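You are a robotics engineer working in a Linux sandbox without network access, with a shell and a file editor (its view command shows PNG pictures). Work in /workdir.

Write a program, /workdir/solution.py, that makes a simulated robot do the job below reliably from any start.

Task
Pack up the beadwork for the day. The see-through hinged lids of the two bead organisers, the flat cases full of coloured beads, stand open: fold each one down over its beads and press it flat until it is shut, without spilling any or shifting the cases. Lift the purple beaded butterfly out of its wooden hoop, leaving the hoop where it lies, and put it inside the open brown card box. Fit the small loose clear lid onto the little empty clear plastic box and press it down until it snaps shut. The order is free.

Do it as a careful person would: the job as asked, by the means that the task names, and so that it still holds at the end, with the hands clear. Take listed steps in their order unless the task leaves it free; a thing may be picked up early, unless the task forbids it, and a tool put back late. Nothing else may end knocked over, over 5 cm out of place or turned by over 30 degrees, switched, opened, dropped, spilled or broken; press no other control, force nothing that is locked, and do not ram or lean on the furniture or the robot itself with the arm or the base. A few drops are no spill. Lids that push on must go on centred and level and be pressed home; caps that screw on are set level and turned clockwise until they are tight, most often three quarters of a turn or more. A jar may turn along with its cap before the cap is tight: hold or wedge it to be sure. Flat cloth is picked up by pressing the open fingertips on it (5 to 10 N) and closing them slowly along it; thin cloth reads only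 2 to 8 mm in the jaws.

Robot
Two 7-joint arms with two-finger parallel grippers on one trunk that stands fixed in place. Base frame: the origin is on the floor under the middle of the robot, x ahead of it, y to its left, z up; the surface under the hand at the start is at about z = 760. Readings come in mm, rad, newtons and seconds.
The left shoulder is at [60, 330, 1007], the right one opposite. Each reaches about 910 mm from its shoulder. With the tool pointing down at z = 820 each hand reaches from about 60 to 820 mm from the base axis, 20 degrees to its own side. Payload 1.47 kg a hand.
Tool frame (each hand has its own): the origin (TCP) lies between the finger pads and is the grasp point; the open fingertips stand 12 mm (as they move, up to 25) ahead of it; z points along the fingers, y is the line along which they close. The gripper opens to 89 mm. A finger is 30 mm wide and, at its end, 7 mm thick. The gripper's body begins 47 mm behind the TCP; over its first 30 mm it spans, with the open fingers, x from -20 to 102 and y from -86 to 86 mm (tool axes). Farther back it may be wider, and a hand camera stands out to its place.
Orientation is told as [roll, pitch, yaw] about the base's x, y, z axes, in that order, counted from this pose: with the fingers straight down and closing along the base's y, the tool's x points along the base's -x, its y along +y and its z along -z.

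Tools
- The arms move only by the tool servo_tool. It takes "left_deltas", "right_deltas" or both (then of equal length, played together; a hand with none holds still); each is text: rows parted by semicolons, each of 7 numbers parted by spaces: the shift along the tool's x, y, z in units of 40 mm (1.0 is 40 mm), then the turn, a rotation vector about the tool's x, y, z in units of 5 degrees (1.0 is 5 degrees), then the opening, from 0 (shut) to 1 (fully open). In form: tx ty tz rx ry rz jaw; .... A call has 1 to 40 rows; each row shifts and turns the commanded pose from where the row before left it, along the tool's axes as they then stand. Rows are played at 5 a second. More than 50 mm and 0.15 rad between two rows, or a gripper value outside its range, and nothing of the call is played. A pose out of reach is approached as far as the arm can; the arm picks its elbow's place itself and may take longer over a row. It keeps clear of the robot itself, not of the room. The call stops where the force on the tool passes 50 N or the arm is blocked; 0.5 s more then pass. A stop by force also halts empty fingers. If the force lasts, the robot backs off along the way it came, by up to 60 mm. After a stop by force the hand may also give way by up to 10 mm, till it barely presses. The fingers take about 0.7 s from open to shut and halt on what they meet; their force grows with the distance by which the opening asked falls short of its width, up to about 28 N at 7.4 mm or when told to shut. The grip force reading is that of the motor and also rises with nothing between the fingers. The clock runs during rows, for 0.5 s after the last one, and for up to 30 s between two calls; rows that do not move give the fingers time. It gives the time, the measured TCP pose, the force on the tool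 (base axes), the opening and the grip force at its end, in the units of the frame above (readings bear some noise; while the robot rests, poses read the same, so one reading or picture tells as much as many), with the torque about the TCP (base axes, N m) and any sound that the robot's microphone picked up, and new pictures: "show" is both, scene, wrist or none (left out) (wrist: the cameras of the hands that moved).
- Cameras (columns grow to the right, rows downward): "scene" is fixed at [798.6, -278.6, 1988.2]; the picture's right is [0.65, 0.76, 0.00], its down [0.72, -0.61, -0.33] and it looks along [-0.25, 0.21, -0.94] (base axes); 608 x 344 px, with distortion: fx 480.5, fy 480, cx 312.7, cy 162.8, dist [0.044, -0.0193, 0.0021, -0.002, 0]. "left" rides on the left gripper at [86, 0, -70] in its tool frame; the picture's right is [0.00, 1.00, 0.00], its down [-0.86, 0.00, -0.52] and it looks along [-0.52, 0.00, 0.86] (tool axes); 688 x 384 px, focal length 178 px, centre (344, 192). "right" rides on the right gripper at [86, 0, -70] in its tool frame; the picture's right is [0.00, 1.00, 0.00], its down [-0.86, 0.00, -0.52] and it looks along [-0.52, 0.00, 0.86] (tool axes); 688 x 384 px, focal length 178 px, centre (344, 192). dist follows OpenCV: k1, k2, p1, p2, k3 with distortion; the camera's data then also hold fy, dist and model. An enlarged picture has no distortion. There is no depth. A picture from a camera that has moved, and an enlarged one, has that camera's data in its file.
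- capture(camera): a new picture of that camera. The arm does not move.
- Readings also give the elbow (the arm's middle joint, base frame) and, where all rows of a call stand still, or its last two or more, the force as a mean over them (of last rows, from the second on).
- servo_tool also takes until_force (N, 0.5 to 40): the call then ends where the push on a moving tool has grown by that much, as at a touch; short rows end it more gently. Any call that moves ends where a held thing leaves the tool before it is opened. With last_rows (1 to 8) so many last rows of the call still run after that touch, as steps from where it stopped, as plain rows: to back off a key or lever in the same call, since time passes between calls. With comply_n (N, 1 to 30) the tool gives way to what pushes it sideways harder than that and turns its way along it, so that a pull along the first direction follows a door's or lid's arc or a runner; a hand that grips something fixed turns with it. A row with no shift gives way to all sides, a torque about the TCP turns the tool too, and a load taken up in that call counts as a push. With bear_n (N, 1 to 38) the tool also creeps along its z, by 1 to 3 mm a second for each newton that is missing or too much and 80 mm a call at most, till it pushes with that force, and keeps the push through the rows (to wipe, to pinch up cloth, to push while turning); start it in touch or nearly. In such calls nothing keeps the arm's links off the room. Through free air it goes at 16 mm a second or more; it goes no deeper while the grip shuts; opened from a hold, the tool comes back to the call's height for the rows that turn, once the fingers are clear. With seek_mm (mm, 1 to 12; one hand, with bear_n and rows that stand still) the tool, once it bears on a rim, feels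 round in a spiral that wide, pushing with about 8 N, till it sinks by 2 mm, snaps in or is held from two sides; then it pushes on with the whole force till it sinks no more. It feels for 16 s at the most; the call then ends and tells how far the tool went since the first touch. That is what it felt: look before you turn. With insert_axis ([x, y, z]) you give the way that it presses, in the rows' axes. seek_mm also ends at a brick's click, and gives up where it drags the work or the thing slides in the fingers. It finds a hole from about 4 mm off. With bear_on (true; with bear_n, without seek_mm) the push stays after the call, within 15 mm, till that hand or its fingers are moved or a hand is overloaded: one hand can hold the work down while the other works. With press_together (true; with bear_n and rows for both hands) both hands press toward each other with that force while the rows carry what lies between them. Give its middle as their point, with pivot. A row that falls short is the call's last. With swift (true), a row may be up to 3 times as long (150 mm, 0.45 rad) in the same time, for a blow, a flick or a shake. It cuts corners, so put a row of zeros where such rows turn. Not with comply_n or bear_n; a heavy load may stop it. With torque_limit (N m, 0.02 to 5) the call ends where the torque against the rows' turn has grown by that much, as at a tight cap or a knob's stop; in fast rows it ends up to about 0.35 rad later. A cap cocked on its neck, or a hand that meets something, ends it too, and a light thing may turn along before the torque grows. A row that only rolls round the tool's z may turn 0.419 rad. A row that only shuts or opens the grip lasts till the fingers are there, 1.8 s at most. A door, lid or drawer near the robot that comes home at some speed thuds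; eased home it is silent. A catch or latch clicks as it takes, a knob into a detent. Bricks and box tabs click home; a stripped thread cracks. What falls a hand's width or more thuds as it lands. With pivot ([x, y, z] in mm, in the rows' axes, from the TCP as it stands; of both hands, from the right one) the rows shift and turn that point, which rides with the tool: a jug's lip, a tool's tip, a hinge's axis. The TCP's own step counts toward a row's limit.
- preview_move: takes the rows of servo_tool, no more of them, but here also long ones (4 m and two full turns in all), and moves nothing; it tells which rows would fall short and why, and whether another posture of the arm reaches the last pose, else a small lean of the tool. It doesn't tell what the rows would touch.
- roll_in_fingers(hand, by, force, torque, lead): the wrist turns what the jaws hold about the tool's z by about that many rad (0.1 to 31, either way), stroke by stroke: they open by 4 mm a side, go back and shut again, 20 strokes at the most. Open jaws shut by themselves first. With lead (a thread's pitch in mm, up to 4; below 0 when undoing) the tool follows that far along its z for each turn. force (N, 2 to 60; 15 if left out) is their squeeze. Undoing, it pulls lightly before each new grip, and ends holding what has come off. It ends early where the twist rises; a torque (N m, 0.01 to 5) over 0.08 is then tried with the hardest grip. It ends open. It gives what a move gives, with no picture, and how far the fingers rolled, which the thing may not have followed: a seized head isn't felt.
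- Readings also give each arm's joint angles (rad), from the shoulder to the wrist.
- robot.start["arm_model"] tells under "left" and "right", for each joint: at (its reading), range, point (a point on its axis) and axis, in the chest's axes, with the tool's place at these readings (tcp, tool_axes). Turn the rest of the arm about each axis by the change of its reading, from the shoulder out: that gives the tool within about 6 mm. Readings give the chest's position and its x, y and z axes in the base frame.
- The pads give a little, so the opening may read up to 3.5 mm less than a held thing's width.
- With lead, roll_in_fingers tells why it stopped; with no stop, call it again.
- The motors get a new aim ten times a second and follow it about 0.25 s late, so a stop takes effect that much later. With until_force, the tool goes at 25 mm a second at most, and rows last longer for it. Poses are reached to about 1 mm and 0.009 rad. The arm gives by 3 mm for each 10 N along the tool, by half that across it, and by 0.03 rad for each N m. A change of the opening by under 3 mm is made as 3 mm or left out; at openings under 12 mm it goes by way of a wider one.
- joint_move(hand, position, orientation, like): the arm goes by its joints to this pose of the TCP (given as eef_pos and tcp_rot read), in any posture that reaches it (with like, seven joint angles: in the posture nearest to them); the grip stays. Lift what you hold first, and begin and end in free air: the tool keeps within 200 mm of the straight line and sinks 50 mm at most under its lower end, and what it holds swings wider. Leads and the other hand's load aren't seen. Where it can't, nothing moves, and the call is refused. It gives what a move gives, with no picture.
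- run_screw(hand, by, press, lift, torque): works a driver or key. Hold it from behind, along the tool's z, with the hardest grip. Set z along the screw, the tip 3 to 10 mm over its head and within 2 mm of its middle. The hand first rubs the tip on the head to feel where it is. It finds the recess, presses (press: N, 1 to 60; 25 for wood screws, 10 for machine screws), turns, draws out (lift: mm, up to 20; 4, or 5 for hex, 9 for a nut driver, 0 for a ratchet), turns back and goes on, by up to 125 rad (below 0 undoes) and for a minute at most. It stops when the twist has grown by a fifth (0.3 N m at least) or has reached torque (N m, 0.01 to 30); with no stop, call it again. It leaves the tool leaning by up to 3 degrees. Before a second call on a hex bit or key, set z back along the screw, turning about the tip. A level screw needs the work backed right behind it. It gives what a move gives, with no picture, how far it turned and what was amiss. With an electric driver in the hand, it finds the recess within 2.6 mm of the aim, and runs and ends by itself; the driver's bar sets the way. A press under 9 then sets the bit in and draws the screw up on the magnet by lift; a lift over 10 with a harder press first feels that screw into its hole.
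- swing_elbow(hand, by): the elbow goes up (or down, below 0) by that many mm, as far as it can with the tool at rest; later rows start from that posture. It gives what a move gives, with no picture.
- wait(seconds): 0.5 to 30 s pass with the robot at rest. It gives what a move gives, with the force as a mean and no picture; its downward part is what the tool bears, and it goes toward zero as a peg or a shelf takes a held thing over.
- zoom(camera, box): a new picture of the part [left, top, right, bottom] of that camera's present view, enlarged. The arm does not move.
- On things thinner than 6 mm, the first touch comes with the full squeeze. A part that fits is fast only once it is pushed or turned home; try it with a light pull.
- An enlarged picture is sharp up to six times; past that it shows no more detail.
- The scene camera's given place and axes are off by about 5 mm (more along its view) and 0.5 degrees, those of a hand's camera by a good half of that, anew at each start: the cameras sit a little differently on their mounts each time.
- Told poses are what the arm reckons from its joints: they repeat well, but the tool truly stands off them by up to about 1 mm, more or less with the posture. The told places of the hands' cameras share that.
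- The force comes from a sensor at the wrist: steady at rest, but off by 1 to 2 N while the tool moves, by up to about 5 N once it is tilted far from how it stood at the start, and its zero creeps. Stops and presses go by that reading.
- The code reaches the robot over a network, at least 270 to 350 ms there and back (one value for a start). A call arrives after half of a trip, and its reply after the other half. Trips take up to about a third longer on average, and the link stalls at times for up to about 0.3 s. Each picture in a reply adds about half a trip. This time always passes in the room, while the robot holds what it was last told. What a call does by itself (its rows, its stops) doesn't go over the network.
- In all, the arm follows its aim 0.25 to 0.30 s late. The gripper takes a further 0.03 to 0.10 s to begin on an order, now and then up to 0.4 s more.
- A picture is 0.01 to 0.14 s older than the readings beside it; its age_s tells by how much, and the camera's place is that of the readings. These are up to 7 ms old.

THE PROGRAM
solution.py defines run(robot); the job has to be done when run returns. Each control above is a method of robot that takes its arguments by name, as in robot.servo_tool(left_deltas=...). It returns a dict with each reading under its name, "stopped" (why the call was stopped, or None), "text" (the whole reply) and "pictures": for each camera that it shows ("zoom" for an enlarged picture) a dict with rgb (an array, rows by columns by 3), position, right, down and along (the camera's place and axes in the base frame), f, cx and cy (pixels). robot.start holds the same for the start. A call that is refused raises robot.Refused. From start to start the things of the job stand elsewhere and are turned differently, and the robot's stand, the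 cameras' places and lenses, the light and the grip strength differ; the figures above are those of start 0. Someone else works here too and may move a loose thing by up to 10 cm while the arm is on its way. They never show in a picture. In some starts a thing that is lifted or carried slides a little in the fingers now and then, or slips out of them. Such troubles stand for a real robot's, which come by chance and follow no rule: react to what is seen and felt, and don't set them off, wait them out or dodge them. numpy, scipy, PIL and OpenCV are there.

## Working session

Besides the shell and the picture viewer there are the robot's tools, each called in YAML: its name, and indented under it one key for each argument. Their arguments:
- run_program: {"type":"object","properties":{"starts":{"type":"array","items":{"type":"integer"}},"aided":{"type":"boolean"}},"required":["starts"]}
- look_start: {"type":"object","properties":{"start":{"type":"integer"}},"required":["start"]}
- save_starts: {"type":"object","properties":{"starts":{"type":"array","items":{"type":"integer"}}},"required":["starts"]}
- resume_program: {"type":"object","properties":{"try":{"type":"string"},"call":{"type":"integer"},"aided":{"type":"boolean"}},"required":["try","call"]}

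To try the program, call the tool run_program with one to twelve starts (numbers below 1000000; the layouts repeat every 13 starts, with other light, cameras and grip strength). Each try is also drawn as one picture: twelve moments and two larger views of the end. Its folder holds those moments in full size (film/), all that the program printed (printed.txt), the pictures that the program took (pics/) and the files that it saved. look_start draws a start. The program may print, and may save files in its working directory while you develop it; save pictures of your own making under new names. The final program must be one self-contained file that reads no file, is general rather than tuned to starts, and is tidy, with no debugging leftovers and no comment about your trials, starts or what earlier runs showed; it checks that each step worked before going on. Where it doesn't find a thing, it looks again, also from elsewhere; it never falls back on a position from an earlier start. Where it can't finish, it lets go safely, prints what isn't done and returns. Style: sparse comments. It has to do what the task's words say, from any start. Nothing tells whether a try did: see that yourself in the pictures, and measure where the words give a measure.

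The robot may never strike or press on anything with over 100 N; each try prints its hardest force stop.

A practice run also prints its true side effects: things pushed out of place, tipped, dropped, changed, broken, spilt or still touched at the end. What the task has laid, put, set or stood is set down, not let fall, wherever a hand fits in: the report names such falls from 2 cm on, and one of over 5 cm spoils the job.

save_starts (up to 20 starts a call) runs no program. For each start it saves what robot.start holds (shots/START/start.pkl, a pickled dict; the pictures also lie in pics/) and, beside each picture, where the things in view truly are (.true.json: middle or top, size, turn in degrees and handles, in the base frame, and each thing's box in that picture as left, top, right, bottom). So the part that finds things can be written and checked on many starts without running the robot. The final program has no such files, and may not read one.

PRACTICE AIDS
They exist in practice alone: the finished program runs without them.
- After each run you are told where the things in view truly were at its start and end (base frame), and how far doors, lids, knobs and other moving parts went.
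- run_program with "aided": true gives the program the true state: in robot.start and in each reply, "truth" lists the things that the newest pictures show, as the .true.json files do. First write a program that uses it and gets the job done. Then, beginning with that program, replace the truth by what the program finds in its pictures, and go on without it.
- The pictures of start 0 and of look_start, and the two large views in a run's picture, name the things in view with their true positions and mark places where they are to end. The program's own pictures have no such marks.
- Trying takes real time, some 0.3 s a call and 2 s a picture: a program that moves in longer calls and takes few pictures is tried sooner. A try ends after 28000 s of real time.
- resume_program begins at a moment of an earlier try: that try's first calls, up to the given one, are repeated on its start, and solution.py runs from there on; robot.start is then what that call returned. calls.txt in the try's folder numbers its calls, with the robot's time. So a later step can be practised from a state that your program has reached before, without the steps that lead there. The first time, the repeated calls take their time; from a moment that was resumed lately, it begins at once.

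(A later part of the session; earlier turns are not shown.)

```bash
cd /workdir && cat dev/job.py
```

```text
# ---------------------------------------------------------------- the job

class Job:
    def __init__(self, robot):
        self.robot = robot
        self.arms = [Arm(robot, "left"), Arm(robot, "right")]
        self.known = {}
        self.lid_home, self.told_apart = None, False

    def use(self, arm):
        for other in self.arms:
            if other is not arm:
                other.park()
        if not arm.calibrated:
            arm.calibrate()
        return arm

    def clear_hands(self):
        for arm in self.arms:
            arm.park()

    def handiest(self, *places):
        def cost(arm):
            distances = [arm.away(place) for place in places]
            return max(distances) + 12 * max(0, 280 - min(distances)) + 150 * arm.balks

        return min(self.arms, key=cost)

    def taken(self, shape):
        """Outlines of the known things that could be mistaken for this one."""
        others = {BUTTERFLY: [], SMALL_LID: ORGANISERS + [SMALL_BOX], ORGANISERS[0]: [], ORGANISERS[1]: ORGANISERS[:1]}
        return [s.place[:2] + 1.1 * o.outline[0] @ spin(s.angle)[:2, :2].T
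                for o, s in self.known.items() if o in others.get(shape, ORGANISERS)]

    def spot(self, view, shape, centre, span, coarse=1.0, count=1):
        grain = coarse * (1.0 if shape.radius < 60 else 1.5)
        return match(view, shape, centre, TABLE + shape.height, span, grain, count, self.taken(shape))

    def scene(self):
        self.clear_hands()
        return View(self.robot.capture(camera="scene")["pictures"]["scene"])

    def candidates(self, view, shape, centre=WORKSPACE, span=460):
        found = [s for s in self.spot(view, shape, centre, span, 2.0, 4) if s.score > 0.75 * shape.least]
        say("candidates", shape.name, *["%s %.2f" % (s.place[:2], s.score) for s in found])  #D
        return found

    def survey(self):
        for arm in self.arms:
            arm.park(unwind=True)
        view = self.scene()
        for shape in ORGANISERS + [BUTTERFLY, CARD_BOX, SMALL_BOX, SMALL_LID]:
            for found in self.candidates(view, shape)[:1]:
                self.known[shape] = found

    def guesses(self, shape):
        """Where it was, then what the scene camera suggests, then what the hands see across the table."""
        if shape in self.known:
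            yield self.known[shape].place
        for found in self.candidates(self.scene(), shape)[:3]:
            yield found.place
        for xy in ((380, 0), (380, 300), (380, -300), (680, -200), (680, 200)):
            place = point(xy, TABLE)
            arm = self.use(self.handiest(place))
            arm.opening = 89
            arm.travel(*arm.over(place, 380))
            for found in self.candidates(arm.look(square(place, 260)), shape, place, 220)[:2]:
                yield found.place

    def find(self, shape, arm=None):
        """Brings a hand's camera over the thing; gives the arm, the view and the sighting."""
        for place in self.guesses(shape):
            looker = self.use(arm or self.handiest(place))
            looker.opening = 89
            for _ in range(4):
                if shape in (SMALL_BOX, SMALL_LID):
                    pose = looker.beside(place, 150)
                else:
                    pose = looker.over(place - 45 * toward(looker.outward(place)) * (shape in ORGANISERS), 330)
                looker.travel(*pose)
                view, found = self.sight(looker, shape, place)
                if found is None:
                    break
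                if gap(found.place, place) < 30:
                    self.known[shape] = found
                    return looker, view, found
                place = found.place
        raise Failed("the %s is not to be seen" % shape.name)

    def sight(self, arm, shape, place, leniency=1.0):
        """Looks for the thing at the place, then round about it."""
        for span in (25, 125):
            view = arm.look(square(place, span + 0.85 * shape.radius))
            for found in self.spot(view, shape, place, span, count=1 if span < 50 else 3):
                say("sight", shape.name, found.place, np.degrees(found.angle), found.score)  #D
                if found.score > leniency * shape.least and self.genuine(view, shape, found):
                    return view, found
        return view, None

    def genuine(self, view, shape, found):
        """Checks a small clear thing by its rim, and sharpens its place."""
        if shape not in (SMALL_BOX, SMALL_LID):
            return True
        pose, share = max((fit_rim(view, shape, Pose(found.place, spin(found.angle + quarter)))
                           for quarter in (0, np.pi / 2)), key=lambda fit: fit[1])
        found.place, found.angle, found.opacity = pose.p, bearing(pose.R[:, 0]), opacity(view, pose)
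        say("genuine", shape.name, show(pose), share, "opacity", found.opacity)  #D
        return share > (0.4 if found.score > 1.05 else 0.6)

    def still_there(self, arm, shape, found, slack):
        """A fresh sighting; fails if the thing has gone further than slack."""
        fresh = self.sight(arm, shape, found.place)[1]
        if fresh:
            self.known[shape] = fresh
        if not fresh or gap(fresh.place, found.place) > slack:
            raise Failed("the %s is no longer where it was" % shape.name)
        return fresh

    def carry(self, arm, shape, way, step=20.0):
        arm.follow(way, step=step, angle=0.09)
        say("carry", arm.p, arm.width, arm.reply[arm.side + "_gripper_force"])  #D
        if not arm.holding:
            self.known[shape].place = point(arm.p, TABLE + shape.height)
            raise Failed("the %s slipped out" % shape.name)
        if np.linalg.norm(arm.p - way[-1][0]) > 7:
            arm.balks += 1
            raise Failed("the %s hand did not get there" % arm.side)

    def put_back(self, arm, shape):
        """Sets what the hand holds down where it came from."""
        (p, R, lift), arm.source = arm.source, None
        above = arm.within_reach(p + lift * UP, R, 3)
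        rise = point(arm.aim_p, max(arm.aim_p[2], above[0][2])), arm.aim_R
        self.carry(arm, shape, [rise] + arm.arc(rise, above))
        arm.follow([(p, R), (p - 40 * UP, R)], step=2, until_force=1.5)
        self.known[shape].place = point(p, TABLE + shape.height)

    def let_go(self):
        """Frees the hands and draws them up."""
        for arm in self.arms:
            if arm.holding and arm.source:
                with suppress(Failed):
                    self.put_back(arm, BUTTERFLY if arm.width < 20 else SMALL_LID)
            if arm.holding:
                arm.grip(min(arm.width + 14, 89), 3)
            arm.source = None
            if arm.p[2] < TABLE + 90:
                arm.move(point(arm.p, TABLE + 95), step=15)

    # ------------------------------------------------------------ organisers

    def shut_organiser(self, shape):
        arm, view, found = self.find(shape)
        d = closing_direction(view, shape, found)
        R, span = tool(bearing(d), rad(25)), shape.width + 6

        def on_lid(degrees, r, clear):
            """The shut fingers this far off the lid's outer face, r from the hinge."""
            a = rad(degrees)
            up, out = np.cos(a) * d + np.sin(a) * UP, np.cos(a) * UP - np.sin(a) * d
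            hinge = point(found.place - (shape.width / 2 + 3) * d, TABLE + 21)
            return hinge + r * up + (clear + 15 * abs(out @ R[:, 0])) * out - 25 * R[:, 2], R

        def height(r, force=0):
            """Feels how high the lid lies there, then presses on it."""
            arm.move(*on_lid(0, r, 18), step=25)
            if not arm.touch(20, 1.5, 1.0):
                raise Failed("no lid on the %s" % shape.name)
            start = arm.p.copy()
            level = (start + R @ [-15, 0, 25])[2] - TABLE
            say("lid height", r, level)  #D
            if force and level < 36:
                # The arm gives outward under load; aiming inward keeps the case from sliding.
                arm.touch(45, force, 1.2, -0.22 * toward(arm.outward(start)) - UP)
                say("pressed", arm.reply["stopped"] is not None, arm.p - start)  #D
            arm.move(start + 12 * UP, step=10)
            return level

        arm.opening = 0
        behind = on_lid(112, span - 30, 10)[0]
        arm.travel(point(behind, CRUISE), R)
        found = self.still_there(arm, shape, found, 12)
        if arm.move(behind, step=5, until_force=5):
            raise Failed("something is behind the lid of the %s" % shape.name)
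        if arm.follow([on_lid(a, span - 30, 8) for a in (105, 92, 80, 70, 60, 50)], step=5, until_force=8):
            raise Failed("the lid of the %s does not fold" % shape.name)
        arm.move(*on_lid(0, span - 30, 110))
        found = self.still_there(arm, shape, found, 12)
        arm.move(on_lid(0, span - 2, 60)[0])
        for force in (28, 36):
            height(span - 2, force)
            front, back = height(span - 2), height(35)
            if 23 < front < back + 0.9:
                return
        raise Failed("the lid of the %s does not catch" % shape.name)

    # ------------------------------------------------------------ butterfly

    def measure_butterfly(self, arm, found):
        p, R = arm.over(found.place, 195)
        views = []
        for side in (1, -1):
            arm.move(*arm.within_reach(p + side * 60 * R[:, 1], R))
            views.append(arm.look(square(found.place, 85)))
        fits = (fit_butterfly(views, Pose(point(found.place, TABLE + z), spin(found.angle)), [5, 5, 10, 10, 15, 5])
                for z in (14, 32))
        pose, share = max(fits, key=lambda fit: fit[1])
        say("butterfly", show(pose), share)  #D
        if share < 0.3:
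            raise Failed("the butterfly is no longer where it was")
        return pose

    @staticmethod
    def pinch(pose, heading, lean):
        """The hand's pose that has the fingers' lowest corners beside the butterfly's body."""
        R = pose.R @ tool(heading, lean)
        return pose.at([5, 0, 0]) - R @ [-15, 0, 25], R

    def pinches(self, arm, pose):
        """The headings and leans at which this arm reaches the butterfly, the most upright first."""
        for lean, heading in product(rad(range(15, 60, 5)), (0, np.pi)):
            p, R = self.pinch(pose, heading, lean)
            if arm.reaches(p, R, 5) and abs(wrap(bearing(R[:, 0]) - arm.outward(p))) < rad(150):
                yield heading, lean

    def lift_butterfly(self):
        """Pinches its body; gives the arm, and the butterfly's pose in the hand."""
        def ease(arm):
            leans = [lean for _, lean in self.pinches(arm, found.pose())]
            return min(leans + [9]) + 0.3 * arm.balks, arm.away(found.place)

        looker, _, found = self.find(BUTTERFLY)
        arm = min(self.arms, key=ease)
        if arm is not looker:
            found = self.find(BUTTERFLY, arm)[2]
        pose = self.measure_butterfly(arm, found)
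        for heading, lean in self.pinches(arm, pose):
            p, R = self.pinch(pose, heading, lean)
            way = arm.arc((arm.aim_p, arm.aim_R), (p + 45 * UP, R))
            if arm.can(way + [(p - 4 * UP, R)]):
                break
        else:
            arm.balks += 1
            raise Failed("the butterfly is out of reach")
        arm.opening = 24
        arm.follow(way)
        arm.move(p + 16 * UP, R, step=15)
        view = arm.look(pose.at([[35, 70, 0], [35, -70, 0], [-45, 0, 0]]))
        fresh, share = fit_butterfly([view], pose, [3, 3, 0.5, 0.5, 1, 3])
        say("relook", arm.side, np.degrees(lean), heading, show(fresh), share)  #D
        if share < 0.25 or gap(fresh.p, pose.p) > 5:
            raise Failed("the butterfly is no longer where it was")
        p, R = self.pinch(fresh, heading, lean)
        arm.settle(p + 5 * UP, R, step=8)
        arm.touch(13, 1.5, 0.8)
        say("corner", fresh.R.T @ (arm.p + arm.R @ [-15, 0, 25] - fresh.p), arm.reply[arm.side + "_ft_force"])  #D
        arm.grip(7, 5)
        arm.source = arm.p, arm.R, 75
        say("gripped", arm.width, arm.reply[arm.side + "_gripper_force"])  #D
        held = Pose(arm.p, arm.R).local(fresh)
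        # Drawn forward as it rises, in case a tail is tucked under the hoop.
        arm.follow([(arm.aim_p + 7 * toward(bearing(fresh.R[:, 0])) + z * UP, R) for z in (3.5, 15)], step=2.5)
        say("lifted", arm.width, arm.reply[arm.side + "_gripper_force"])  #D
        if not arm.holding:
            raise Failed("the fingers missed the butterfly")
        return arm, held

    def box_butterfly(self):
        box = self.find(CARD_BOX)[2]
        arm, held = self.lift_butterfly()
        height = TABLE + 90  # its wings hang down

        def in_box(angle, z):
            """The hand's pose that has the butterfly level in the middle of the box."""
            hull = np.vstack(WINGS + [FEELER]) @ spin(angle)[:2, :2].T
            middle = spin(box.angle) @ point((hull.max(0) + hull.min(0)) / 2, 0)
            return Pose(point(box.place - middle, z), spin(box.angle + angle)).hand(held)

        def awkward(angle):
            p, R = in_box(angle, height)
            twist = abs(wrap(bearing(R[:, 0]) - arm.outward(p)))
            return twist + 2 * (abs(np.sin(angle)) > 0.6) + max(0, 300 - arm.away(p - 247 * R[:, 2])) / 25

        rise = height - (arm.p + arm.R @ held.p)[2]
        self.carry(arm, BUTTERFLY, [arm.within_reach(arm.aim_p + rise * UP, arm.aim_R, 3)], 10)
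        for angle in sorted(rad([24, -24, 156, -156, 57, -57, 123, -123]), key=awkward):
            way = arm.arc((arm.aim_p, arm.aim_R), in_box(angle, height))
            if arm.can(way + [in_box(angle, TABLE)]):
                break
        else:
            arm.balks += 1
            raise Failed("the card box is out of reach")
        say("angle", np.degrees(angle), "rel", np.degrees(wrap(bearing(way[-1][1][:, 0]) - arm.outward(way[-1][0]))))  #D
        self.carry(arm, BUTTERFLY, way)
        for _ in range(4):
            fresh = self.sight(arm, CARD_BOX, box.place, 0.6)[1]
            if not fresh:
                raise Failed("the card box is no longer where it was")
            moved = gap(fresh.place, box.place) > 8
            fresh.angle = box.angle + wrap(fresh.angle - box.angle, np.pi)
            box = self.known[CARD_BOX] = fresh
            self.carry(arm, BUTTERFLY, [in_box(angle, height)])
            if not moved:
                break
        arm.settle(*in_box(angle, height - 10), step=8)
        arm.touch(80, 1.5, 2.0)
        say("set down", arm.p + arm.R @ held.p, arm.holding)  #D
        arm.move(arm.aim_p + 1.2 * UP)
        arm.grip(22, 4)
        arm.source = None
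        arm.move(point(arm.aim_p, TABLE + 90), step=10)
        self.known[BUTTERFLY].place = point(box.place, TABLE + BUTTERFLY.height)
        pose = self.measure_butterfly(arm, self.find(BUTTERFLY, arm)[2])
        if gap(pose.p, box.place) > 35 or pose.p[2] > TABLE + 22:
            raise Failed("the butterfly does not lie in the box")

    # ------------------------------------------------------------ small lid

    @staticmethod
    def astride(arm, found, z):
        """The hand's pose that has the fingers on the long sides of the small box or lid."""
        out = arm.outward(found.place)
        return point(found.place, z), tool(out + wrap(found.angle - out, np.pi))

    def grip_lid(self, arm, lid):
        """Shuts the fingers; the lid is known by its width."""
        arm.grip(34, 3)
        say("gripped", arm.width, arm.reply[arm.side + "_gripper_force"], arm.p)  #D
        if not arm.holding or arm.width < 42:
            return False
        self.lid_home = self.lid_home or Sighting(lid.place.copy(), lid.angle)
        p, R = self.astride(arm, self.lid_home, TABLE + 25)
        arm.source = p - (lid.place - arm.p) @ arm.R[:, 0] * R[:, 0], R, 45
        return True

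    def lift_lid(self, arm, found):
        """Takes the lid by its long sides; gives its pose in the hand."""
        arm.opening = 49.5
        arm.follow(arm.arc((arm.aim_p, arm.aim_R), self.astride(arm, found, TABLE + 95)))
        arm.move(point(found.place, TABLE + 62))
        heading = found.angle
        found = self.still_there(arm, SMALL_LID, found, 12)
        R = spin(wrap(found.angle - heading, np.pi)) @ arm.aim_R
        arm.settle(point(found.place, TABLE + 34), R, step=15)
        arm.touch(16)
        say("table", arm.p)  #D
        if arm.p[2] > TABLE + 28:
            raise Failed("the fingers came down on something")
        arm.move(arm.aim_p + 1.5 * UP)
        if not self.grip_lid(arm, found):
            if arm.holding and arm.width > 39:
                self.swap()
                self.told_apart = True
            raise Failed("the fingers missed the small lid")
        self.told_apart = True
        return Pose(np.array([0, 0, 24.4 - LID_DEPTH]), np.diag([1.0, -1.0, -1.0]))

    def clear_box(self):
        """Takes off a lid that may have fallen on the box or against it."""
        arm, _, box = self.find(SMALL_BOX, self.handiest(self.known[SMALL_BOX].place, self.lid_home.place))
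        seen = self.spot(arm.look(square(box.place, 85)), SMALL_LID, box.place, 60, count=3)
        say("clear sees", *["%s %.2f %.2f" % (s.place - box.place, np.degrees(s.angle), s.score) for s in seen])  #D
        if seen and seen[0].score > 0.45:
            # It leans on the box: the fingers take its lower end.
            lid = self.known[SMALL_LID] = seen[0]
            away = bearing(lid.place - box.place)
            axis = away + wrap(lid.angle - away, np.pi / 2)
            beyond = np.clip(48 - gap(lid.place, box.place), 0, 15)
            p, R = self.astride(arm, Sighting(lid.place + beyond * toward(axis), axis), TABLE + 26.5)
        else:
            lid = box
            p, R = self.astride(arm, box, TABLE + 32)
            p += np.clip((self.known[SMALL_LID].place - p) @ R[:, 0], -15, 15) * R[:, 0]
        arm.opening = 75
        arm.follow(arm.arc((arm.aim_p, arm.aim_R), (p + 40 * UP, R)))
        if not arm.touch(40, 1.5, 1.5) and self.grip_lid(arm, lid):
            self.put_back(arm, SMALL_LID)
        say("clear", arm.p, arm.width)  #D
        self.let_go()

    def turn_lid_over(self):
        """Stands it on its end, draws its top over and lets it lie down."""
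        arm, _, lid = self.find(SMALL_LID)
        heading = bearing(self.astride(arm, lid, 0)[1][:, 0])

        def by_corners(height, lean):
            R = tool(heading, rad(lean))
            return point(lid.place + 12 * toward(heading), TABLE + height) - R @ [15, 0, 24.2], R

        arm.opening = 51
        arm.follow(arm.arc((arm.aim_p, arm.aim_R), by_corners(60, -25)))
        arm.settle(*by_corners(12, -25), step=15)
        arm.touch(18)
        arm.move(arm.aim_p + 1.5 * UP)
        arm.grip(34, 3)
        arm.source = arm.p, arm.R, 15
        say("corners", arm.p, arm.width, arm.reply[arm.side + "_gripper_force"])  #D
        self.carry(arm, SMALL_LID, [by_corners(15, -25), by_corners(46, 20), by_corners(48, 55)], 10)
        arm.touch(22, 3)
        say("stood", arm.p + arm.R @ [15, 0, 24.2], arm.reply[arm.side + "_ft_force"])  #D
        arm.move(arm.aim_p - 24 * toward(heading) - 6 * UP, step=2)
        say("drawn", arm.p + arm.R @ [15, 0, 24.2], arm.reply[arm.side + "_ft_force"], arm.width)  #D
        arm.source = None
        self.let_go()
        lid.place -= 35 * toward(heading)

    def swap(self):
        self.known[SMALL_BOX], self.known[SMALL_LID] = self.known[SMALL_LID], self.known[SMALL_BOX]

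    def find_box_and_lid(self):
        """They look alike, but less of the table shows through the box."""
        for _ in range(3):
            box = self.find(SMALL_BOX)[2]
            arm = self.handiest(box.place, self.known.get(SMALL_LID, box).place)
            lid = self.find(SMALL_LID, arm)[2]
            if lid.opacity > box.opacity and not self.told_apart:
                self.swap()
            elif arm is self.handiest(box.place, lid.place):
                break
        return arm, box, lid

    def cap_box(self):
        if self.lid_home and gap(self.known[SMALL_LID].place, self.known[SMALL_BOX].place) < 70:
            self.clear_box()
        arm, box, lid = self.find_box_and_lid()
        held = self.lift_lid(arm, lid)
        arm.snapped = False
        carry = partial(self.carry, arm, SMALL_LID)

        def on_box(offset, tilt=0.0):
            """The hand's pose that has the lid's lower rim this far off the box's rim, one corner down."""
            out = arm.outward(box.place)
            frame = spin(out + wrap(box.angle - out, np.pi))
            R = frame @ turn(tilt * np.array([-0.066, 0.052, 0]))
            rim = point(box.place, TABLE + SMALL_BOX.height)
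            return Pose(rim + frame @ offset + LID_DEPTH * R[:, 2], R).hand(held)

        def lid_height():
            return (arm.p + arm.R @ held.p)[2] - LID_DEPTH - TABLE - SMALL_BOX.height

        carry([(point(arm.aim_p, TABLE + 68), arm.aim_R)], 8)
        for corner in (1, -1, 1, -1):
            for _ in range(4):
                carry(arm.arc((arm.aim_p, arm.aim_R), on_box([-44, 0, 26])))
                view, fresh = self.sight(arm, SMALL_BOX, box.place)
                if not fresh:
                    raise Failed("the small box is no longer where it was")
                near = gap(fresh.place, box.place) < 8 and abs(wrap(fresh.angle - box.angle, np.pi)) < 0.15
                box = self.known[SMALL_BOX] = fresh
                if near:
                    break
            hand = Pose(arm.p, arm.R)
            view = arm.look(square(hand.at(held.p), 38))
            pose, share = fit_rim(view, SMALL_LID, Pose(hand.at(held.p), hand.R @ held.R), [3, 0.3, 0.1, 0.1, 0.1, 0.3],
                                  lambda points: np.abs(points[:, 1]) < 20)
            say("lid in hand", show(hand.local(pose)), share)  #D
            held = hand.local(pose)

            # Hook one corner of the lid over the box's, draw it home and lay the lid level.
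            over, home = corner * np.array([2.3, 2.3, 0]), corner * np.array([-1.8, -1.8, 0])
            carry([on_box(over + 12 * UP, corner)], 10)
            arm.settle(*on_box(over + 5 * UP, corner), step=5)
            arm.touch(8, 1.5, 0.6)
            z = lid_height()
            arm.move(*on_box(over + (z + 1.1) * UP, corner))
            arm.move(*on_box(home + (z + 1.1) * UP, corner), step=1.2)
            arm.follow([on_box(home + z * UP, corner / 2), on_box(home + (z - 1.3) * UP)], step=0.4, angle=0.02)
            arm.touch(5, 2.5, 0.6)
            say("hook", z, "seated", lid_height(), arm.p, arm.reply[arm.side + "_ft_force"])  #D
            if lid_height() < z - 1.0:
                for force in (12, 12):
                    if not arm.snapped:
                        arm.touch(8, force, 0.6)
                        say("pressed", lid_height(), arm.reply[arm.side + "_ft_force"])  #D
            if arm.snapped:
                break
            carry([(arm.aim_p + 14 * UP, arm.aim_R)], 3)
        else:
            # A fall may have left it upside down.
            self.let_go()
            self.turn_lid_over()
            raise Failed("the small lid does not snap on")
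        arm.move(arm.aim_p + 2 * UP)
        arm.grip(56, 3)
        arm.source = None
        arm.move(point(arm.aim_p, TABLE + 95), step=10)
        arm.look(square(box.place, 50))  #D

    # ------------------------------------------------------------ all of it

    def do(self):
        steps = [("look over the table", self.survey)]
        steps += [("shut the " + shape.name, partial(self.shut_organiser, shape)) for shape in ORGANISERS]
        steps += [("snap the small lid on", self.cap_box),
                  ("put the butterfly in the card box", self.box_butterfly),
                  ("take the hands away", self.clear_hands)]
        steps = [s for s in steps if not ONLY or any(w in s[0] for w in ONLY + ["look", "hands"])]  #D
        undone = [name for name, step in steps if not self.attempt(name, step)]
        print("Not done: " + "; ".join(undone) if undone else "All done.")

    def attempt(self, name, step):
        for arm in self.arms:
            arm.balks = 0
        for _ in range(TRIES):
            try:
                step()
                return True
            except (Failed, self.robot.Refused) as trouble:
                print("Trying to %s: %s." % (name, trouble))
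                say("FAILED", trouble)  #D
                self.let_go()
        return False


ONLY = []  #D


def run(robot):
    try:  #D
        Job(robot).do()
    finally:  #D
        pickle.dump(LOG, open("log.pkl", "wb"))  #D
        pickle.dump(JOINTS, open("joints.pkl", "wb"))  #D
        open("dbg.txt", "w").write("\n".join(DBG) + "\n")  #D
```

```bash
cd /workdir && cat dev/core.py
```

```text
"""Packs up the beadwork: shuts both organisers, boxes the butterfly, snaps the small lid on."""
from contextlib import suppress
from functools import partial
from itertools import product

import cv2
import numpy as np
from scipy.ndimage import gaussian_filter1d, map_coordinates
from scipy.optimize import least_squares, minimize
from scipy.spatial.transform import Rotation

UP = np.array([0.0, 0.0, 1.0])
FLIP = np.diag([-1.0, 1.0, -1.0])
TABLE = 760.0
CRUISE = TABLE + 220
WORKSPACE = np.array([580.0, 30.0])
TRIES = 10
rad = np.radians
import pickle  #D
LOG = []  #D
np.set_printoptions(precision=1, suppress=True, linewidth=200)  #D
DBG = []  #D
JOINTS = []  #D
def say(*a): DBG.append(" ".join(str(v) for v in [len(LOG) - 1, *["%.2f" % v if isinstance(v, (float, np.floating)) else v for v in a]]))  #D
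def show(p): return np.r_[p.p, np.degrees(Rotation.from_matrix(p.R).as_euler("xyz"))]  #D


class Failed(Exception):
    pass


# ---------------------------------------------------------------- geometry

def turn(vector):
    return Rotation.from_rotvec(vector).as_matrix()


def spin(angle):
    return turn(angle * UP)


def toward(angle):
    return np.array([np.cos(angle), np.sin(angle), 0.0])


def bearing(vector):
    return np.arctan2(vector[1], vector[0])


def wrap(angle, period=2 * np.pi):
    return (angle + period / 2) % period - period / 2


def gap(a, b):
    return np.hypot(a[0] - b[0], a[1] - b[1])


def point(xy, z):
    return np.array([xy[0], xy[1], z], float)


def tool(heading, lean=0.0):
    """Fingers down, camera on the side of heading, fingertips leaning that way."""
    return spin(heading) @ turn([0, -lean, 0]) @ spin(np.pi) @ FLIP


def tip_length(opening):
    return np.interp(opening, [0, 22, 40, 53, 67, 89], [24.8, 25.5, 24.2, 22.6, 19.5, 12.2])


# ---------------------------------------------------------------- pictures

class View:
    """A picture and the camera that took it."""

    def __init__(self, picture, origin=None, axes=None):
        self.rgb = picture["rgb"]
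        self.origin = np.array(picture["position"], float) if origin is None else origin
        self.axes = np.array([picture[k] for k in ("right", "down", "along")], float) if axes is None else axes
        self.focal = np.array([picture["f"], picture.get("fy", picture["f"])], float)
        self.centre = np.array([picture["cx"], picture["cy"]], float)
        self.dist = picture.get("dist")

    def project(self, points):
        d = (np.asarray(points, float) - self.origin) @ self.axes.T
        depth = np.maximum(d[..., 2], 1e-3)
        x, y = d[..., 0] / depth, d[..., 1] / depth
        if self.dist is not None:
            k1, k2, p1, p2, k3 = self.dist
            r2 = np.minimum(x * x + y * y, 2.0)
            k = 1 + r2 * (k1 + r2 * (k2 + r2 * k3))
            x, y = (x * k + 2 * p1 * x * y + p2 * (r2 + 2 * x * x),
                    y * k + 2 * p2 * x * y + p1 * (r2 + 2 * y * y))
        return np.stack([x, y], -1) * self.focal + self.centre

    def sample(self, points, image=None):
        """Values of the picture at these places; NaN outside it."""
        image = self.rgb.astype(np.float32) if image is None else image
        uv = np.clip(self.project(points) - 0.5, -9, 9999).astype(np.float32)
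        return cv2.remap(image, uv[..., 0], uv[..., 1], cv2.INTER_LINEAR,
                         borderMode=cv2.BORDER_CONSTANT, borderValue=(np.nan,) * 4)


def enlarge(robot, camera, view, points):
    """Zooms on the part of the view that holds these places."""
    size = np.array(view.rgb.shape[1::-1], float)
    uv = np.clip(view.project(points), 0, size)
    low, high = uv.min(0), uv.max(0)
    half = size / 2 * np.clip(((high - low) / size).max(), 1 / 6, 1)
    middle = np.clip((low + high) / 2, half, size - half)
    box = np.round(np.r_[middle - half, middle + half]).astype(int).tolist()
    return robot.zoom(camera=camera, box=box)["pictures"]["zoom"]


def square(centre, half):
    return np.asarray(centre) + half * np.array([[1, 1, 0], [1, -1, 0], [-1, -1, 0], [-1, 1, 0]])


# ---------------------------------------------------------------- arms

class Arm:
    def __init__(self, robot, side):
        self.robot, self.side = robot, side
        self.sign = 1 if side == "left" else -1
        self.shoulder = np.add(robot.start["chest position"], robot.start["arm_model"][side]["point"][0])
        self.opening, self.snapped, self.balks, self.source = 89.0, False, 0, None
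        self.read(robot.start)
        self.resync()
        self.lens = View(robot.start["pictures"][side])
        self.mount = self.R.T @ (self.lens.origin - self.p)
        self.mount_axes = self.lens.axes @ self.R
        self.calibrated = self.parked = False

    def read(self, reply):
        self.reply = reply
        self.p = np.array(reply[self.side + "_eef_pos"], float)
        self.R = Rotation.from_euler("xyz", reply[self.side + "_tcp_rot"]).as_matrix() @ FLIP
        self.width = reply[self.side + "_width"]
        self.joints = np.array(reply[self.side + "_joint angles"])
        self.holding = reply[self.side + "_gripper_force"] > 3 and self.width > 4
        JOINTS.append((len(LOG) - 1, self.side, self.p, self.R, self.joints, reply["time_s"], self.width, reply[self.side + "_gripper_force"]))  #D
        self.snapped |= "snap" in str(reply.get("heard"))
        if reply.get("heard"): say("heard", reply["heard"])  #D

    def resync(self):
        self.aim_p, self.aim_R = self.p.copy(), self.R.copy()

    def outward(self, place):
        return bearing(place - self.shoulder)

    def away(self, place):
        return gap(place, self.shoulder)

    def reaches(self, p, R, margin=10.0):
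        v = p - 247 * R[:, 2] - self.shoulder
        along = v @ R[:, 2]
        return np.hypot(np.linalg.norm(v - along * R[:, 2]) - 76, along) <= 640 - margin

    def within_reach(self, p, R, margin=10.0):
        for _ in range(200):
            if self.reaches(p, R, margin):
                break
            p = p - 3 * toward(self.outward(p))
        return p, R

    def rows(self, way, step, angle):
        p, R, rows = self.aim_p, self.aim_R, []
        for goal, goal_R in way:
            twist = Rotation.from_matrix(R.T @ goal_R).as_rotvec()
            n = max(1, int(np.ceil(max(np.linalg.norm(goal - p) / step, np.linalg.norm(twist) / angle))))
            for _ in range(n):
                rows.append([*(R.T @ (goal - p) / n / 40), *(np.degrees(twist / n) / 5), self.opening / 89])
                R = R @ turn(twist / n)
            p = np.array(goal, float)
        return rows, p, R

    def text(self, rows):
        return {self.side + "_deltas": "; ".join(" ".join("%.5f" % v for v in row) for row in rows)}

    def follow(self, way, step=45.0, angle=0.14, **options):
        """Goes through these poses; tells whether something stopped it on the way."""
        self.parked = False
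        rows, self.aim_p, self.aim_R = self.rows(way, step, angle)
        for i in range(0, len(rows), 40):
            self.read(self.robot.servo_tool(**self.text(rows[i:i + 40]), **options))
            if self.reply["stopped"] or "out of reach" in self.reply["text"]:
                if "as much as" not in self.reply["text"]: say("STOP", self.side, self.reply["stopped"], self.p, [l[:200] for l in self.reply["text"].split("\n") if "out of reach" in l])  #D
                self.resync()
                return bool(self.reply["stopped"])
        return False

    def move(self, p, R=None, **options):
        return self.follow([(p, self.aim_R if R is None else R)], **options)

    def settle(self, p, R, **options):
        """Moves, then takes out what the arm fell short by."""
        for _ in range(3):
            self.move(p, R, **options)
            self.rest()
            self.aim_p = self.p.copy()
            if np.linalg.norm(self.p - p) < 0.45:
                return

    def rest(self):
        for _ in range(4):
            before = self.p
            self.read(self.robot.wait(seconds=0.5))
            if np.linalg.norm(self.p - before) < 0.4:
                return

    def touch(self, depth, force=1.5, step=0.7, direction=-UP):
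        """Pushes on until the force has grown that much; tells whether it did."""
        return self.move(self.aim_p + depth * direction, step=step, until_force=force)

    def grip(self, opening, stages=1):
        rows = [[0] * 6 + [w / 89] for w in np.linspace(self.opening, opening, stages + 1)[1:]]
        self.opening = opening
        self.read(self.robot.servo_tool(**self.text(rows + rows[-1:])))

    def arc(self, start, end):
        """A way round the shoulder that does not wind up the wrist."""
        ends = []
        for p, R in (start, end):
            out, heading = self.outward(p), bearing(R[:, 0])
            slant = Rotation.from_matrix(tool(heading).T @ R).as_rotvec()
            ends.append(np.r_[self.away(p), out, p[2], wrap(heading - out), slant])
        change = np.abs(ends[1] - ends[0])
        return [self.within_reach(point(self.shoulder + r * toward(out), z), tool(out + heading) @ turn(slant), 3)
                for r, out, z, heading, *slant in np.linspace(*ends, 2 + int(change[1] / 0.3 + change[3] / 0.5))]

    def route(self, p, R):
        """Up, across above everything, and down to the pose."""
        start = self.within_reach(point(self.aim_p, max(self.aim_p[2], CRUISE)), self.aim_R)
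        end = self.within_reach(point(p, max(p[2], CRUISE)), R)
        return self.arc(start, end) + [(p, R)]

    def can(self, way):
        rows = self.rows(way, 400, 1.0)[0]
        reply = self.robot.preview_move(**self.text(rows[:40]))
        if self.side + " hand would fall short" in reply: say("cannot", self.side, way[-1][0], reply["text"][:300])  #D
        return self.side + " hand would fall short" not in reply

    def posture(self, p, R):
        """Roughly the joint angles that reach the pose with the elbow up."""
        out = self.outward(p - 247 * R[:, 2])
        return [-self.sign * out, 0, 0, 2.0, 0, 1.2, self.sign * wrap(bearing(R[:, 0]) - out)]

    def wound(self):
        return abs(self.joints[0] - self.posture(self.p, self.R)[0]) > 0.9 and abs(self.joints[1]) > 0.2

    def swing(self, p, R):
        """Goes by the joints to high above the pose, which unwinds the arm."""
        z = max(p[2], CRUISE + 60)
        self.move(*self.within_reach(point(self.aim_p, max(self.aim_p[2], z)), self.aim_R))
        p, R = self.within_reach(point(p, z), R, 25)
        angles = Rotation.from_matrix(R @ FLIP).as_euler("xyz")
        say("swing", self.side, self.p, self.joints, p)  #D
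        with suppress(self.robot.Refused):
            self.read(self.robot.joint_move(hand=self.side, position=p.tolist(), orientation=angles.tolist(),
                                            like=[float(a) for a in self.posture(p, R)]))
        say("swung", self.p, self.joints)  #D
        self.resync()

    def travel(self, p, R, unwind=False):
        for unwind in (unwind or self.wound(), True):
            if unwind:
                self.swing(p, R)
            self.follow(self.route(p, R))
            if np.linalg.norm(self.p - p) < 15:
                return
        self.balks += 1
        raise Failed("the %s hand did not get there" % self.side)

    def park(self, unwind=False):
        if not self.parked:
            p = point([260, 580 * self.sign], TABLE + 360)
            self.travel(p, tool(self.outward(p)), unwind)
            self.parked = True

    def look(self, points):
        """An enlarged picture of these places from the hand's camera."""
        self.rest()
        self.lens.origin, self.lens.axes = self.p + self.R @ self.mount, self.mount_axes @ self.R.T
        view = View(enlarge(self.robot, self.side, self.lens, points), self.lens.origin, self.lens.axes)
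        LOG.append(dict(view.__dict__, p=self.p, R=self.R, w=self.width, side=self.side))  #D
        return view

    def over(self, place, height):
        """A pose that holds the camera above the place."""
        heading, away = self.outward(place), self.away(place)
        R = tool(heading, rad(np.clip((away - 330) / 6, 0, 31)))
        return self.within_reach(place + height * UP - R @ self.mount + toward(heading) * max(0, 340 - away), R)

    def beside(self, place, height):
        """A pose from which the camera sees the place aslant, without the lamps' glare."""
        heading, away = self.outward(place), self.away(place)
        return self.within_reach(place + height * UP + toward(heading) * max(0, 290 - away), tool(heading))

    def calibrate(self):
        """Corrects the camera's mount by where it shows the dark fingers against the table."""
        self.calibrated, self.opening = True, 50
        brightest, best = 0, (0.8, self.mount, self.mount_axes)
        for x, y in ((580, 420), (560, 250), (520, 60), (640, 340)):
            place = point([x, y * self.sign], CRUISE)
            self.travel(place, tool(self.outward(place)))
            self.rest()
            view = self.look(Pose(self.p, self.R).at([[15, 41, 31], [15, -41, 31], [-15, 0, 13]]))
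            view.rgb = brightest = np.maximum(brightest, view.rgb)
            seen, share = fit_fingers(view, Pose(self.p, self.R), self.width)
            say("calibrate", self.side, share, self.R.T @ (seen.p - self.p))  #D
            if share > best[0]:
                best = share, seen.R.T @ (view.origin - seen.p), view.axes @ seen.R
            if share > 0.85:
                break
        _, self.mount, self.mount_axes = best
```

```bash
cd /workdir && cat dev/see.py dev/fine.py
```

```text
# ---------------------------------------------------------------- shapes of the things

def blur(image, sigma):
    return cv2.GaussianBlur(image, (0, 0), sigma)


def blueness(rgb):
    return np.log((rgb[..., 2] + 12) / (rgb[..., 0] + 12))


def purpleness(rgb):
    return np.clip((np.log((rgb[..., 2] + 14) / (rgb[..., 1] + 14)) - 0.15) / 0.3, 0, 1)


def darkness(rgb):
    return -np.log(rgb.mean(-1) + 12)


def rounded(length, width, radius):
    corners = []
    for k, (su, sv) in enumerate([(1, 1), (-1, 1), (-1, -1), (1, -1)]):
        middle = np.array([su * (length / 2 - radius), sv * (width / 2 - radius)])
        corners += [middle + radius * toward(a)[:2] for a in np.linspace(k, k + 1, 7) * np.pi / 2]
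    return np.array(corners + corners[:1])


def along(lines, spacing):
    """Points on these polylines, and the normals there (outward on anticlockwise ones)."""
    points, normals = [], []
    for line in lines:
        for a, b in zip(line[:-1], line[1:]):
            a, d = np.asarray(a, float), np.subtract(b, a)
            n = max(1, round(np.hypot(*d) / spacing))
            points += [a + d * (i + 0.5) / n for i in range(n)]
            normals += [np.array([d[1], -d[0]]) / np.hypot(*d)] * n
    return np.array(points), np.array(normals)


def band(outlines, near, far, spacing):
    """Points that lie between near and far outside the outlines (below 0: inside)."""
    span = np.abs(np.vstack(outlines)).max() + max(far, 0) + spacing
    ticks = np.arange(-span, span, spacing)
    ticks -= ticks.mean()
    contours = [np.array(o, np.float32) for o in outlines]
    return np.array([(u, v) for u in ticks for v in ticks
                     if near <= -max(cv2.pointPolygonTest(c, (u, v), True) for c in contours) <= far])


class Shape:
    """A thing as seen from above: its edges, and a colour that sets it off."""

    def __init__(self, name, height, period, least, lines, colour, more, less, weight):
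        self.name, self.height, self.period, self.least = name, height, period, least
        self.edge, normals = along(lines, 1.5)
        self.slant = np.arctan2(normals[:, 1], normals[:, 0])
        self.colour, self.more, self.less, self.weight = colour, more, less, weight
        self.radius = np.linalg.norm(np.vstack([self.edge, more, less]), axis=1).max()

    def terms(self, angle):
        """For each layer of a plan: the points to read and their weights."""
        R, n = spin(angle)[:2, :2].T, len(self.edge)
        weights = np.r_[np.full(len(self.more), 1 / len(self.more)), np.full(len(self.less), -1 / len(self.less))]
        return [(self.edge @ R, np.cos(2 * (self.slant + angle)) / n),
                (self.edge @ R, np.sin(2 * (self.slant + angle)) / n),
                (np.vstack([self.more, self.less]) @ R, self.weight * weights)]


def organiser(name, columns, rows, knuckle):
    u, v = columns * 15, rows * 15
    lines = [rounded(2 * u + 3, 2 * v + 3, 9)]
    lines += [[(x, -v), (x, v)] for x in range(30 - u, u, 30)] + [[(-u, y), (u, y)] for y in range(30 - v, v, 30)]
    rim = [rounded(2 * u + 4, 2 * v + 4, 9)]
    shape = Shape(name, 23, np.pi, 0.66, lines, darkness, band(rim, 4, 10, 3), band(rim, -6, 0, 3), 0.15)
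    shape.outline, shape.width, shape.knuckle = rim, 2 * v + 4, knuckle
    return shape


def clear_thing(name, height, *size):
    outline = [rounded(*size)]
    shape = Shape(name, height, np.pi, 0.9, outline, blueness, band(outline, -99, -2, 2), band(outline, 3, 12, 2), 1.0)
    shape.outline = outline
    return shape


WING = np.array([(15, 8), (18.5, 13), (22.5, 25), (24.5, 40), (24, 51), (21.5, 59.5), (15, 64), (7, 61.5), (0, 56),
                 (-8, 46), (-14, 37), (-20, 38), (-30, 33), (-40, 28.5), (-45, 27.5), (-59, 31.5), (-63, 29.5),
                 (-63, 25), (-57, 21.5), (-49, 18.5), (-43, 13), (-34, 2), (-25, 2.7), (-10, 5), (0, 6), (15, 8)])
WINGS = [WING, WING[::-1] * [1, -1]]
FEELER = np.array([62.0, -5.0])
LID_DEPTH = 5.0
CARD_RIM = [rounded(148, 128, 1)]

ORGANISERS = [organiser("long organiser", 8, 3, 68), organiser("wide organiser", 6, 4, 55)]
BUTTERFLY = Shape("butterfly", 16, 2 * np.pi, 0.95, WINGS, purpleness,
                  band(WINGS, -99, -1, 2), band(WINGS, 1, 12, 2), 1.0)
CARD_BOX = Shape("card box", 35, np.pi, 0.6, CARD_RIM, darkness,
                 band(CARD_RIM, -12, -2, 3), band(CARD_RIM, -99, -30, 3), 0.5)
SMALL_BOX = clear_thing("small box", 17.6, 50.4, 40.4, 7.5)
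SMALL_LID = clear_thing("small lid", 5, 53, 43, 9)


# ---------------------------------------------------------------- finding them

class Sighting:
    def __init__(self, place, angle, score=0.0):
        self.place, self.angle, self.score = place, angle, score

    def pose(self):
        return Pose(self.place, spin(self.angle))


def plan(view, shape, centre, z, half, grain):
    """The view redrawn from above at height z, as layers: edge direction (two) and colour."""
    ticks = np.arange(-round(half / grain), round(half / grain) + 1) * grain
    x, y = np.meshgrid(centre[0] + ticks, centre[1] + ticks)
    depth = np.linalg.norm(point(centre, z) - view.origin)
    smooth = blur(view.rgb.astype(np.float32), max(0.3, 0.4 * grain * view.focal[0] / depth))
    rgb = view.sample(np.dstack([x, y, np.full_like(x, z)]), smooth)
    seen = cv2.erode(np.isfinite(rgb[..., 0]).astype(np.uint8), np.ones((3, 3)))
    if seen.sum() < 50:
        return None
    rgb = np.where(np.isfinite(rgb), rgb, np.nanmedian(rgb, (0, 1))).astype(np.float32)
    level = np.log(rgb + 25)
    gx, gy = (cv2.Scharr(level, -1, *d, scale=1 / 32) * seen[..., None] for d in ((1, 0), (0, 1)))
    xx, yy, xy = (blur((a * b).mean(2), 0.8) for a, b in ((gx, gx), (gy, gy), (gx, gy)))
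    strength = xx + yy + 0.025 ** 2
    return [(xx - yy) / strength, 2 * xy / strength, shape.colour(rgb).astype(np.float32)]


def match(view, shape, centre, z, span, grain, count=1, taken=()):
    """The best fits of the shape within span of centre, off the outlines that are taken."""
    pad, reach = int(shape.radius / grain) + 2, int(span / grain)
    layers = plan(view, shape, centre, z, (pad + reach) * grain, grain)
    if layers is None:
        return []
    angles = np.linspace(0, shape.period, int(shape.period * shape.radius / max(1.5 * grain, 3)), endpoint=False)
    scores = []
    for angle in angles:
        total = 0
        for layer, (points, weights) in zip(layers, shape.terms(angle)):
            kernel = np.zeros((2 * pad + 1,) * 2, np.float32)
            cells = np.round(points / grain).astype(int) + pad
            np.add.at(kernel, (cells[:, 1], cells[:, 0]), weights)
            total = total + cv2.matchTemplate(layer, kernel, cv2.TM_CCORR)
        scores.append(total)
    best, turned = np.max(scores, 0), np.argmax(scores, 0)
    for outline in taken:
        cv2.fillPoly(best, [np.round((outline - centre[:2]) / grain + reach).astype(np.int32)], -9)

    def misfit(pose):
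        total = 0.0
        for layer, (points, weights) in zip(layers, shape.terms(pose[2] / shape.radius)):
            cells = (points + pose[:2]) / grain + pad + reach
            total -= map_coordinates(layer, cells.T[::-1], order=1, mode="nearest") @ weights
        return total

    found = []
    for _ in range(count):
        row, column = np.unravel_index(best.argmax(), best.shape)
        if best[row, column] < 0:
            break
        guess = np.array([(column - reach) * grain, (row - reach) * grain, angles[turned[row, column]] * shape.radius])
        fit = minimize(misfit, guess, method="Nelder-Mead", options={
            "initial_simplex": guess + grain * np.vstack([np.zeros(3), np.eye(3)]), "xatol": 0.03, "fatol": 1e-4})
        place = point(centre[:2] + fit.x[:2], z)
        if all(cv2.pointPolygonTest(o.astype(np.float32), place[:2].tolist(), False) < 0 for o in taken):
            found.append(Sighting(place, fit.x[2] / shape.radius, -fit.fun))
        cv2.circle(best, (int(column), int(row)), int(0.8 * shape.radius / grain), -9, -1)
    return sorted(found, key=lambda s: -s.score)


# ---------------------------------------------------------------- fitting outlines closely

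def fit_edges(views, layer, model, guess, spread, searches, contrast):
    """Moves a model's edges onto the steps where the layer falls off outward.

    model(x, view) gives points, outward normals and tangents. Returns x and the share of points that fit.
    """
    x, guess = np.array(guess, float), np.array(guess, float)
    images = [layer(blur(v.rgb.astype(np.float32), 0.7)).astype(np.float32) for v in views]
    for search in searches:
        offsets, width = np.arange(-search - 1, search + 1.01, 0.1), 2 + search
        goals = []
        for view, image in zip(views, images):
            points, normals, tangents = model(x, view)
            profile = view.sample(points[:, None] + offsets[:, None] * normals[:, None], image)
            fall = np.nan_to_num(-gaussian_filter1d(profile, width, axis=1, order=1))[:, 10:-10] * width * 2.5
            best = fall.argmax(1)
            good = (fall.max(1) > contrast) & (best > 0) & (best < fall.shape[1] - 1)
            pixels = view.project(points + offsets[10 + best, None] * normals)
            run = view.project(points + tangents) - view.project(points)
            across = run[:, ::-1] * [1, -1] / np.linalg.norm(run, axis=1, keepdims=True)
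            scale = np.linalg.norm(points - view.origin, axis=1) / view.focal[0]
            goals.append((view, pixels, across * scale[:, None], good))

        def gaps(x):
            return np.concatenate([((v.project(model(x, v)[0]) - pixels) * across).sum(1)[good]
                                   for v, pixels, across, good in goals])

        def residuals(x):
            g = gaps(x) / (0.2 * search)
            return np.r_[np.sign(g) * np.sqrt(np.log1p(g * g)) * 0.5, (x - guess) / spread]

        x = least_squares(residuals, x, x_scale=spread).x
    return x, (np.abs(gaps(x)) < 0.5 * searches[-1]).sum() / sum(len(g[3]) for g in goals)


class Pose:
    def __init__(self, p, R):
        self.p, self.R = p, R

    def at(self, points):
        return self.p + np.asarray(points, float) @ self.R.T

    def moved(self, x):
        """Shifted by x[:3] mm and turned by x[3:] degrees, along its own axes."""
        return Pose(self.at(x[:3]), self.R @ turn(rad(x[3:])))

    def local(self, other):
        return Pose(self.R.T @ (other.p - self.p), self.R.T @ other.R)

    def hand(self, held):
        """Where a hand must be for what it holds to have this pose."""
        R = self.R @ held.R.T
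        return self.p - R @ held.p, R


def fit_flat(views, layer, outlines, pose, spread, searches, contrast, keep=None):
    """The pose of a flat thing from its outline, which blur may swell a little."""
    points, normals = (np.c_[a, np.zeros(len(a))] for a in along(outlines, 1.2))
    if keep:
        kept = keep(points, normals)
        points, normals = points[kept], normals[kept]

    def model(x, _):
        new = pose.moved(x[:6])
        return new.at(points + x[6] * normals), normals @ new.R.T, np.cross(UP, normals) @ new.R.T

    x, share = fit_edges(views, layer, model, np.zeros(7), np.r_[spread, 0.3], searches, contrast)
    return pose.moved(x[:6]), share


def finger_edges(opening):
    tip, half = tip_length(opening) - 1.9, opening / 2
    edges = []
    for s in (1, -1):
        edges += [((15.3, s * (half + t), tip), (0, 0, 1), (0, 1, 0)) for t in np.linspace(3, 6, 10)]
        edges += [((15.3, s * (half + 7.3), tip - t), (0, s, 0), (0, 0, 1)) for t in np.linspace(3, 14, 14)]
        edges += [((t, s * half, tip), (0, -s, 0), (1, 0, 0)) for t in np.linspace(-9, 9, 14)]
    return [np.array(a, float) for a in zip(*edges)]


def fit_fingers(view, hand, opening):
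    """Where the fingers truly are, as the view shows them."""
    points, normals, tangents = finger_edges(opening)
    pivot = (view.origin - hand.p) @ hand.R
    camera = Pose(view.origin, hand.R)

    def model(x, _):
        new = camera.moved(x)
        return new.at(points - pivot), normals @ new.R.T, tangents @ new.R.T

    x, share = fit_edges([view], darkness, model, np.zeros(6), np.array([3, 3, 3, 0.3, 0.3, 0.3]),
                         (7, 4, 2, 0.8, 0.5), 0.2)
    seen = camera.moved(x)
    return Pose(seen.at(-pivot), seen.R), share


def fit_butterfly(views, pose, spread):
    def purple(rgb):
        return np.clip(np.log((rgb[..., 2] + 14) / (rgb[..., 1] + 14)), 0, 0.6)

    return fit_flat(views, purple, WINGS, pose, spread, (7, 4, 2.5, 1.6), 0.1)


def fit_rim(view, shape, pose, spread=(3, 3, 0.2, 0.1, 0.1, 3), unhidden=None):
    """The top outline of a small clear thing, by the stretches that its walls do not blur."""
    def bluer(rgb):
        return (rgb[..., 2] - rgb[..., 0]) / 130

    def keep(points, normals):
        behind = ((view.origin - pose.at(points)) * (normals @ pose.R.T)).sum(1) < 0
        return behind & unhidden(points) if unhidden else behind

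    return fit_flat([view], bluer, shape.outline, pose, spread, (4, 2, 1, 0.6), 0.06, keep)


def opacity(view, pose):
    """How much bluer the middle of a small clear thing is than its surroundings."""
    def level(size):
        ring = along([rounded(*size)], 2)[0]
        return np.log(np.nanmedian(view.sample(pose.at(np.c_[ring, np.zeros(len(ring))])[None])[..., 2]) + 12)

    return level((24, 16, 4)) - level((84, 74, 20))


def closing_direction(view, shape, found):
    """Away from the long side that bears the hinge's knuckles."""
    def light(d, middle):
        us = np.add.outer([middle, -middle], np.arange(-5.0, 6)).reshape(-1, 1)
        return -np.nanmean(darkness(view.sample(np.array(
            [found.place + us * toward(found.angle) - (shape.width / 2 + v) * d for v in (2, 2.5, 3)]))))

    def evidence(d):
        return light(d, shape.knuckle) - (light(d, shape.knuckle - 22) + light(d, shape.knuckle + 22)) / 2

    sides = toward(found.angle + np.pi / 2), toward(found.angle - np.pi / 2)
    say("knuckles", *[evidence(d) for d in sides], sides[0])  #D
    return max(sides, key=lambda d: np.nan_to_num(evidence(d)) + 0.1 * d[0])
```

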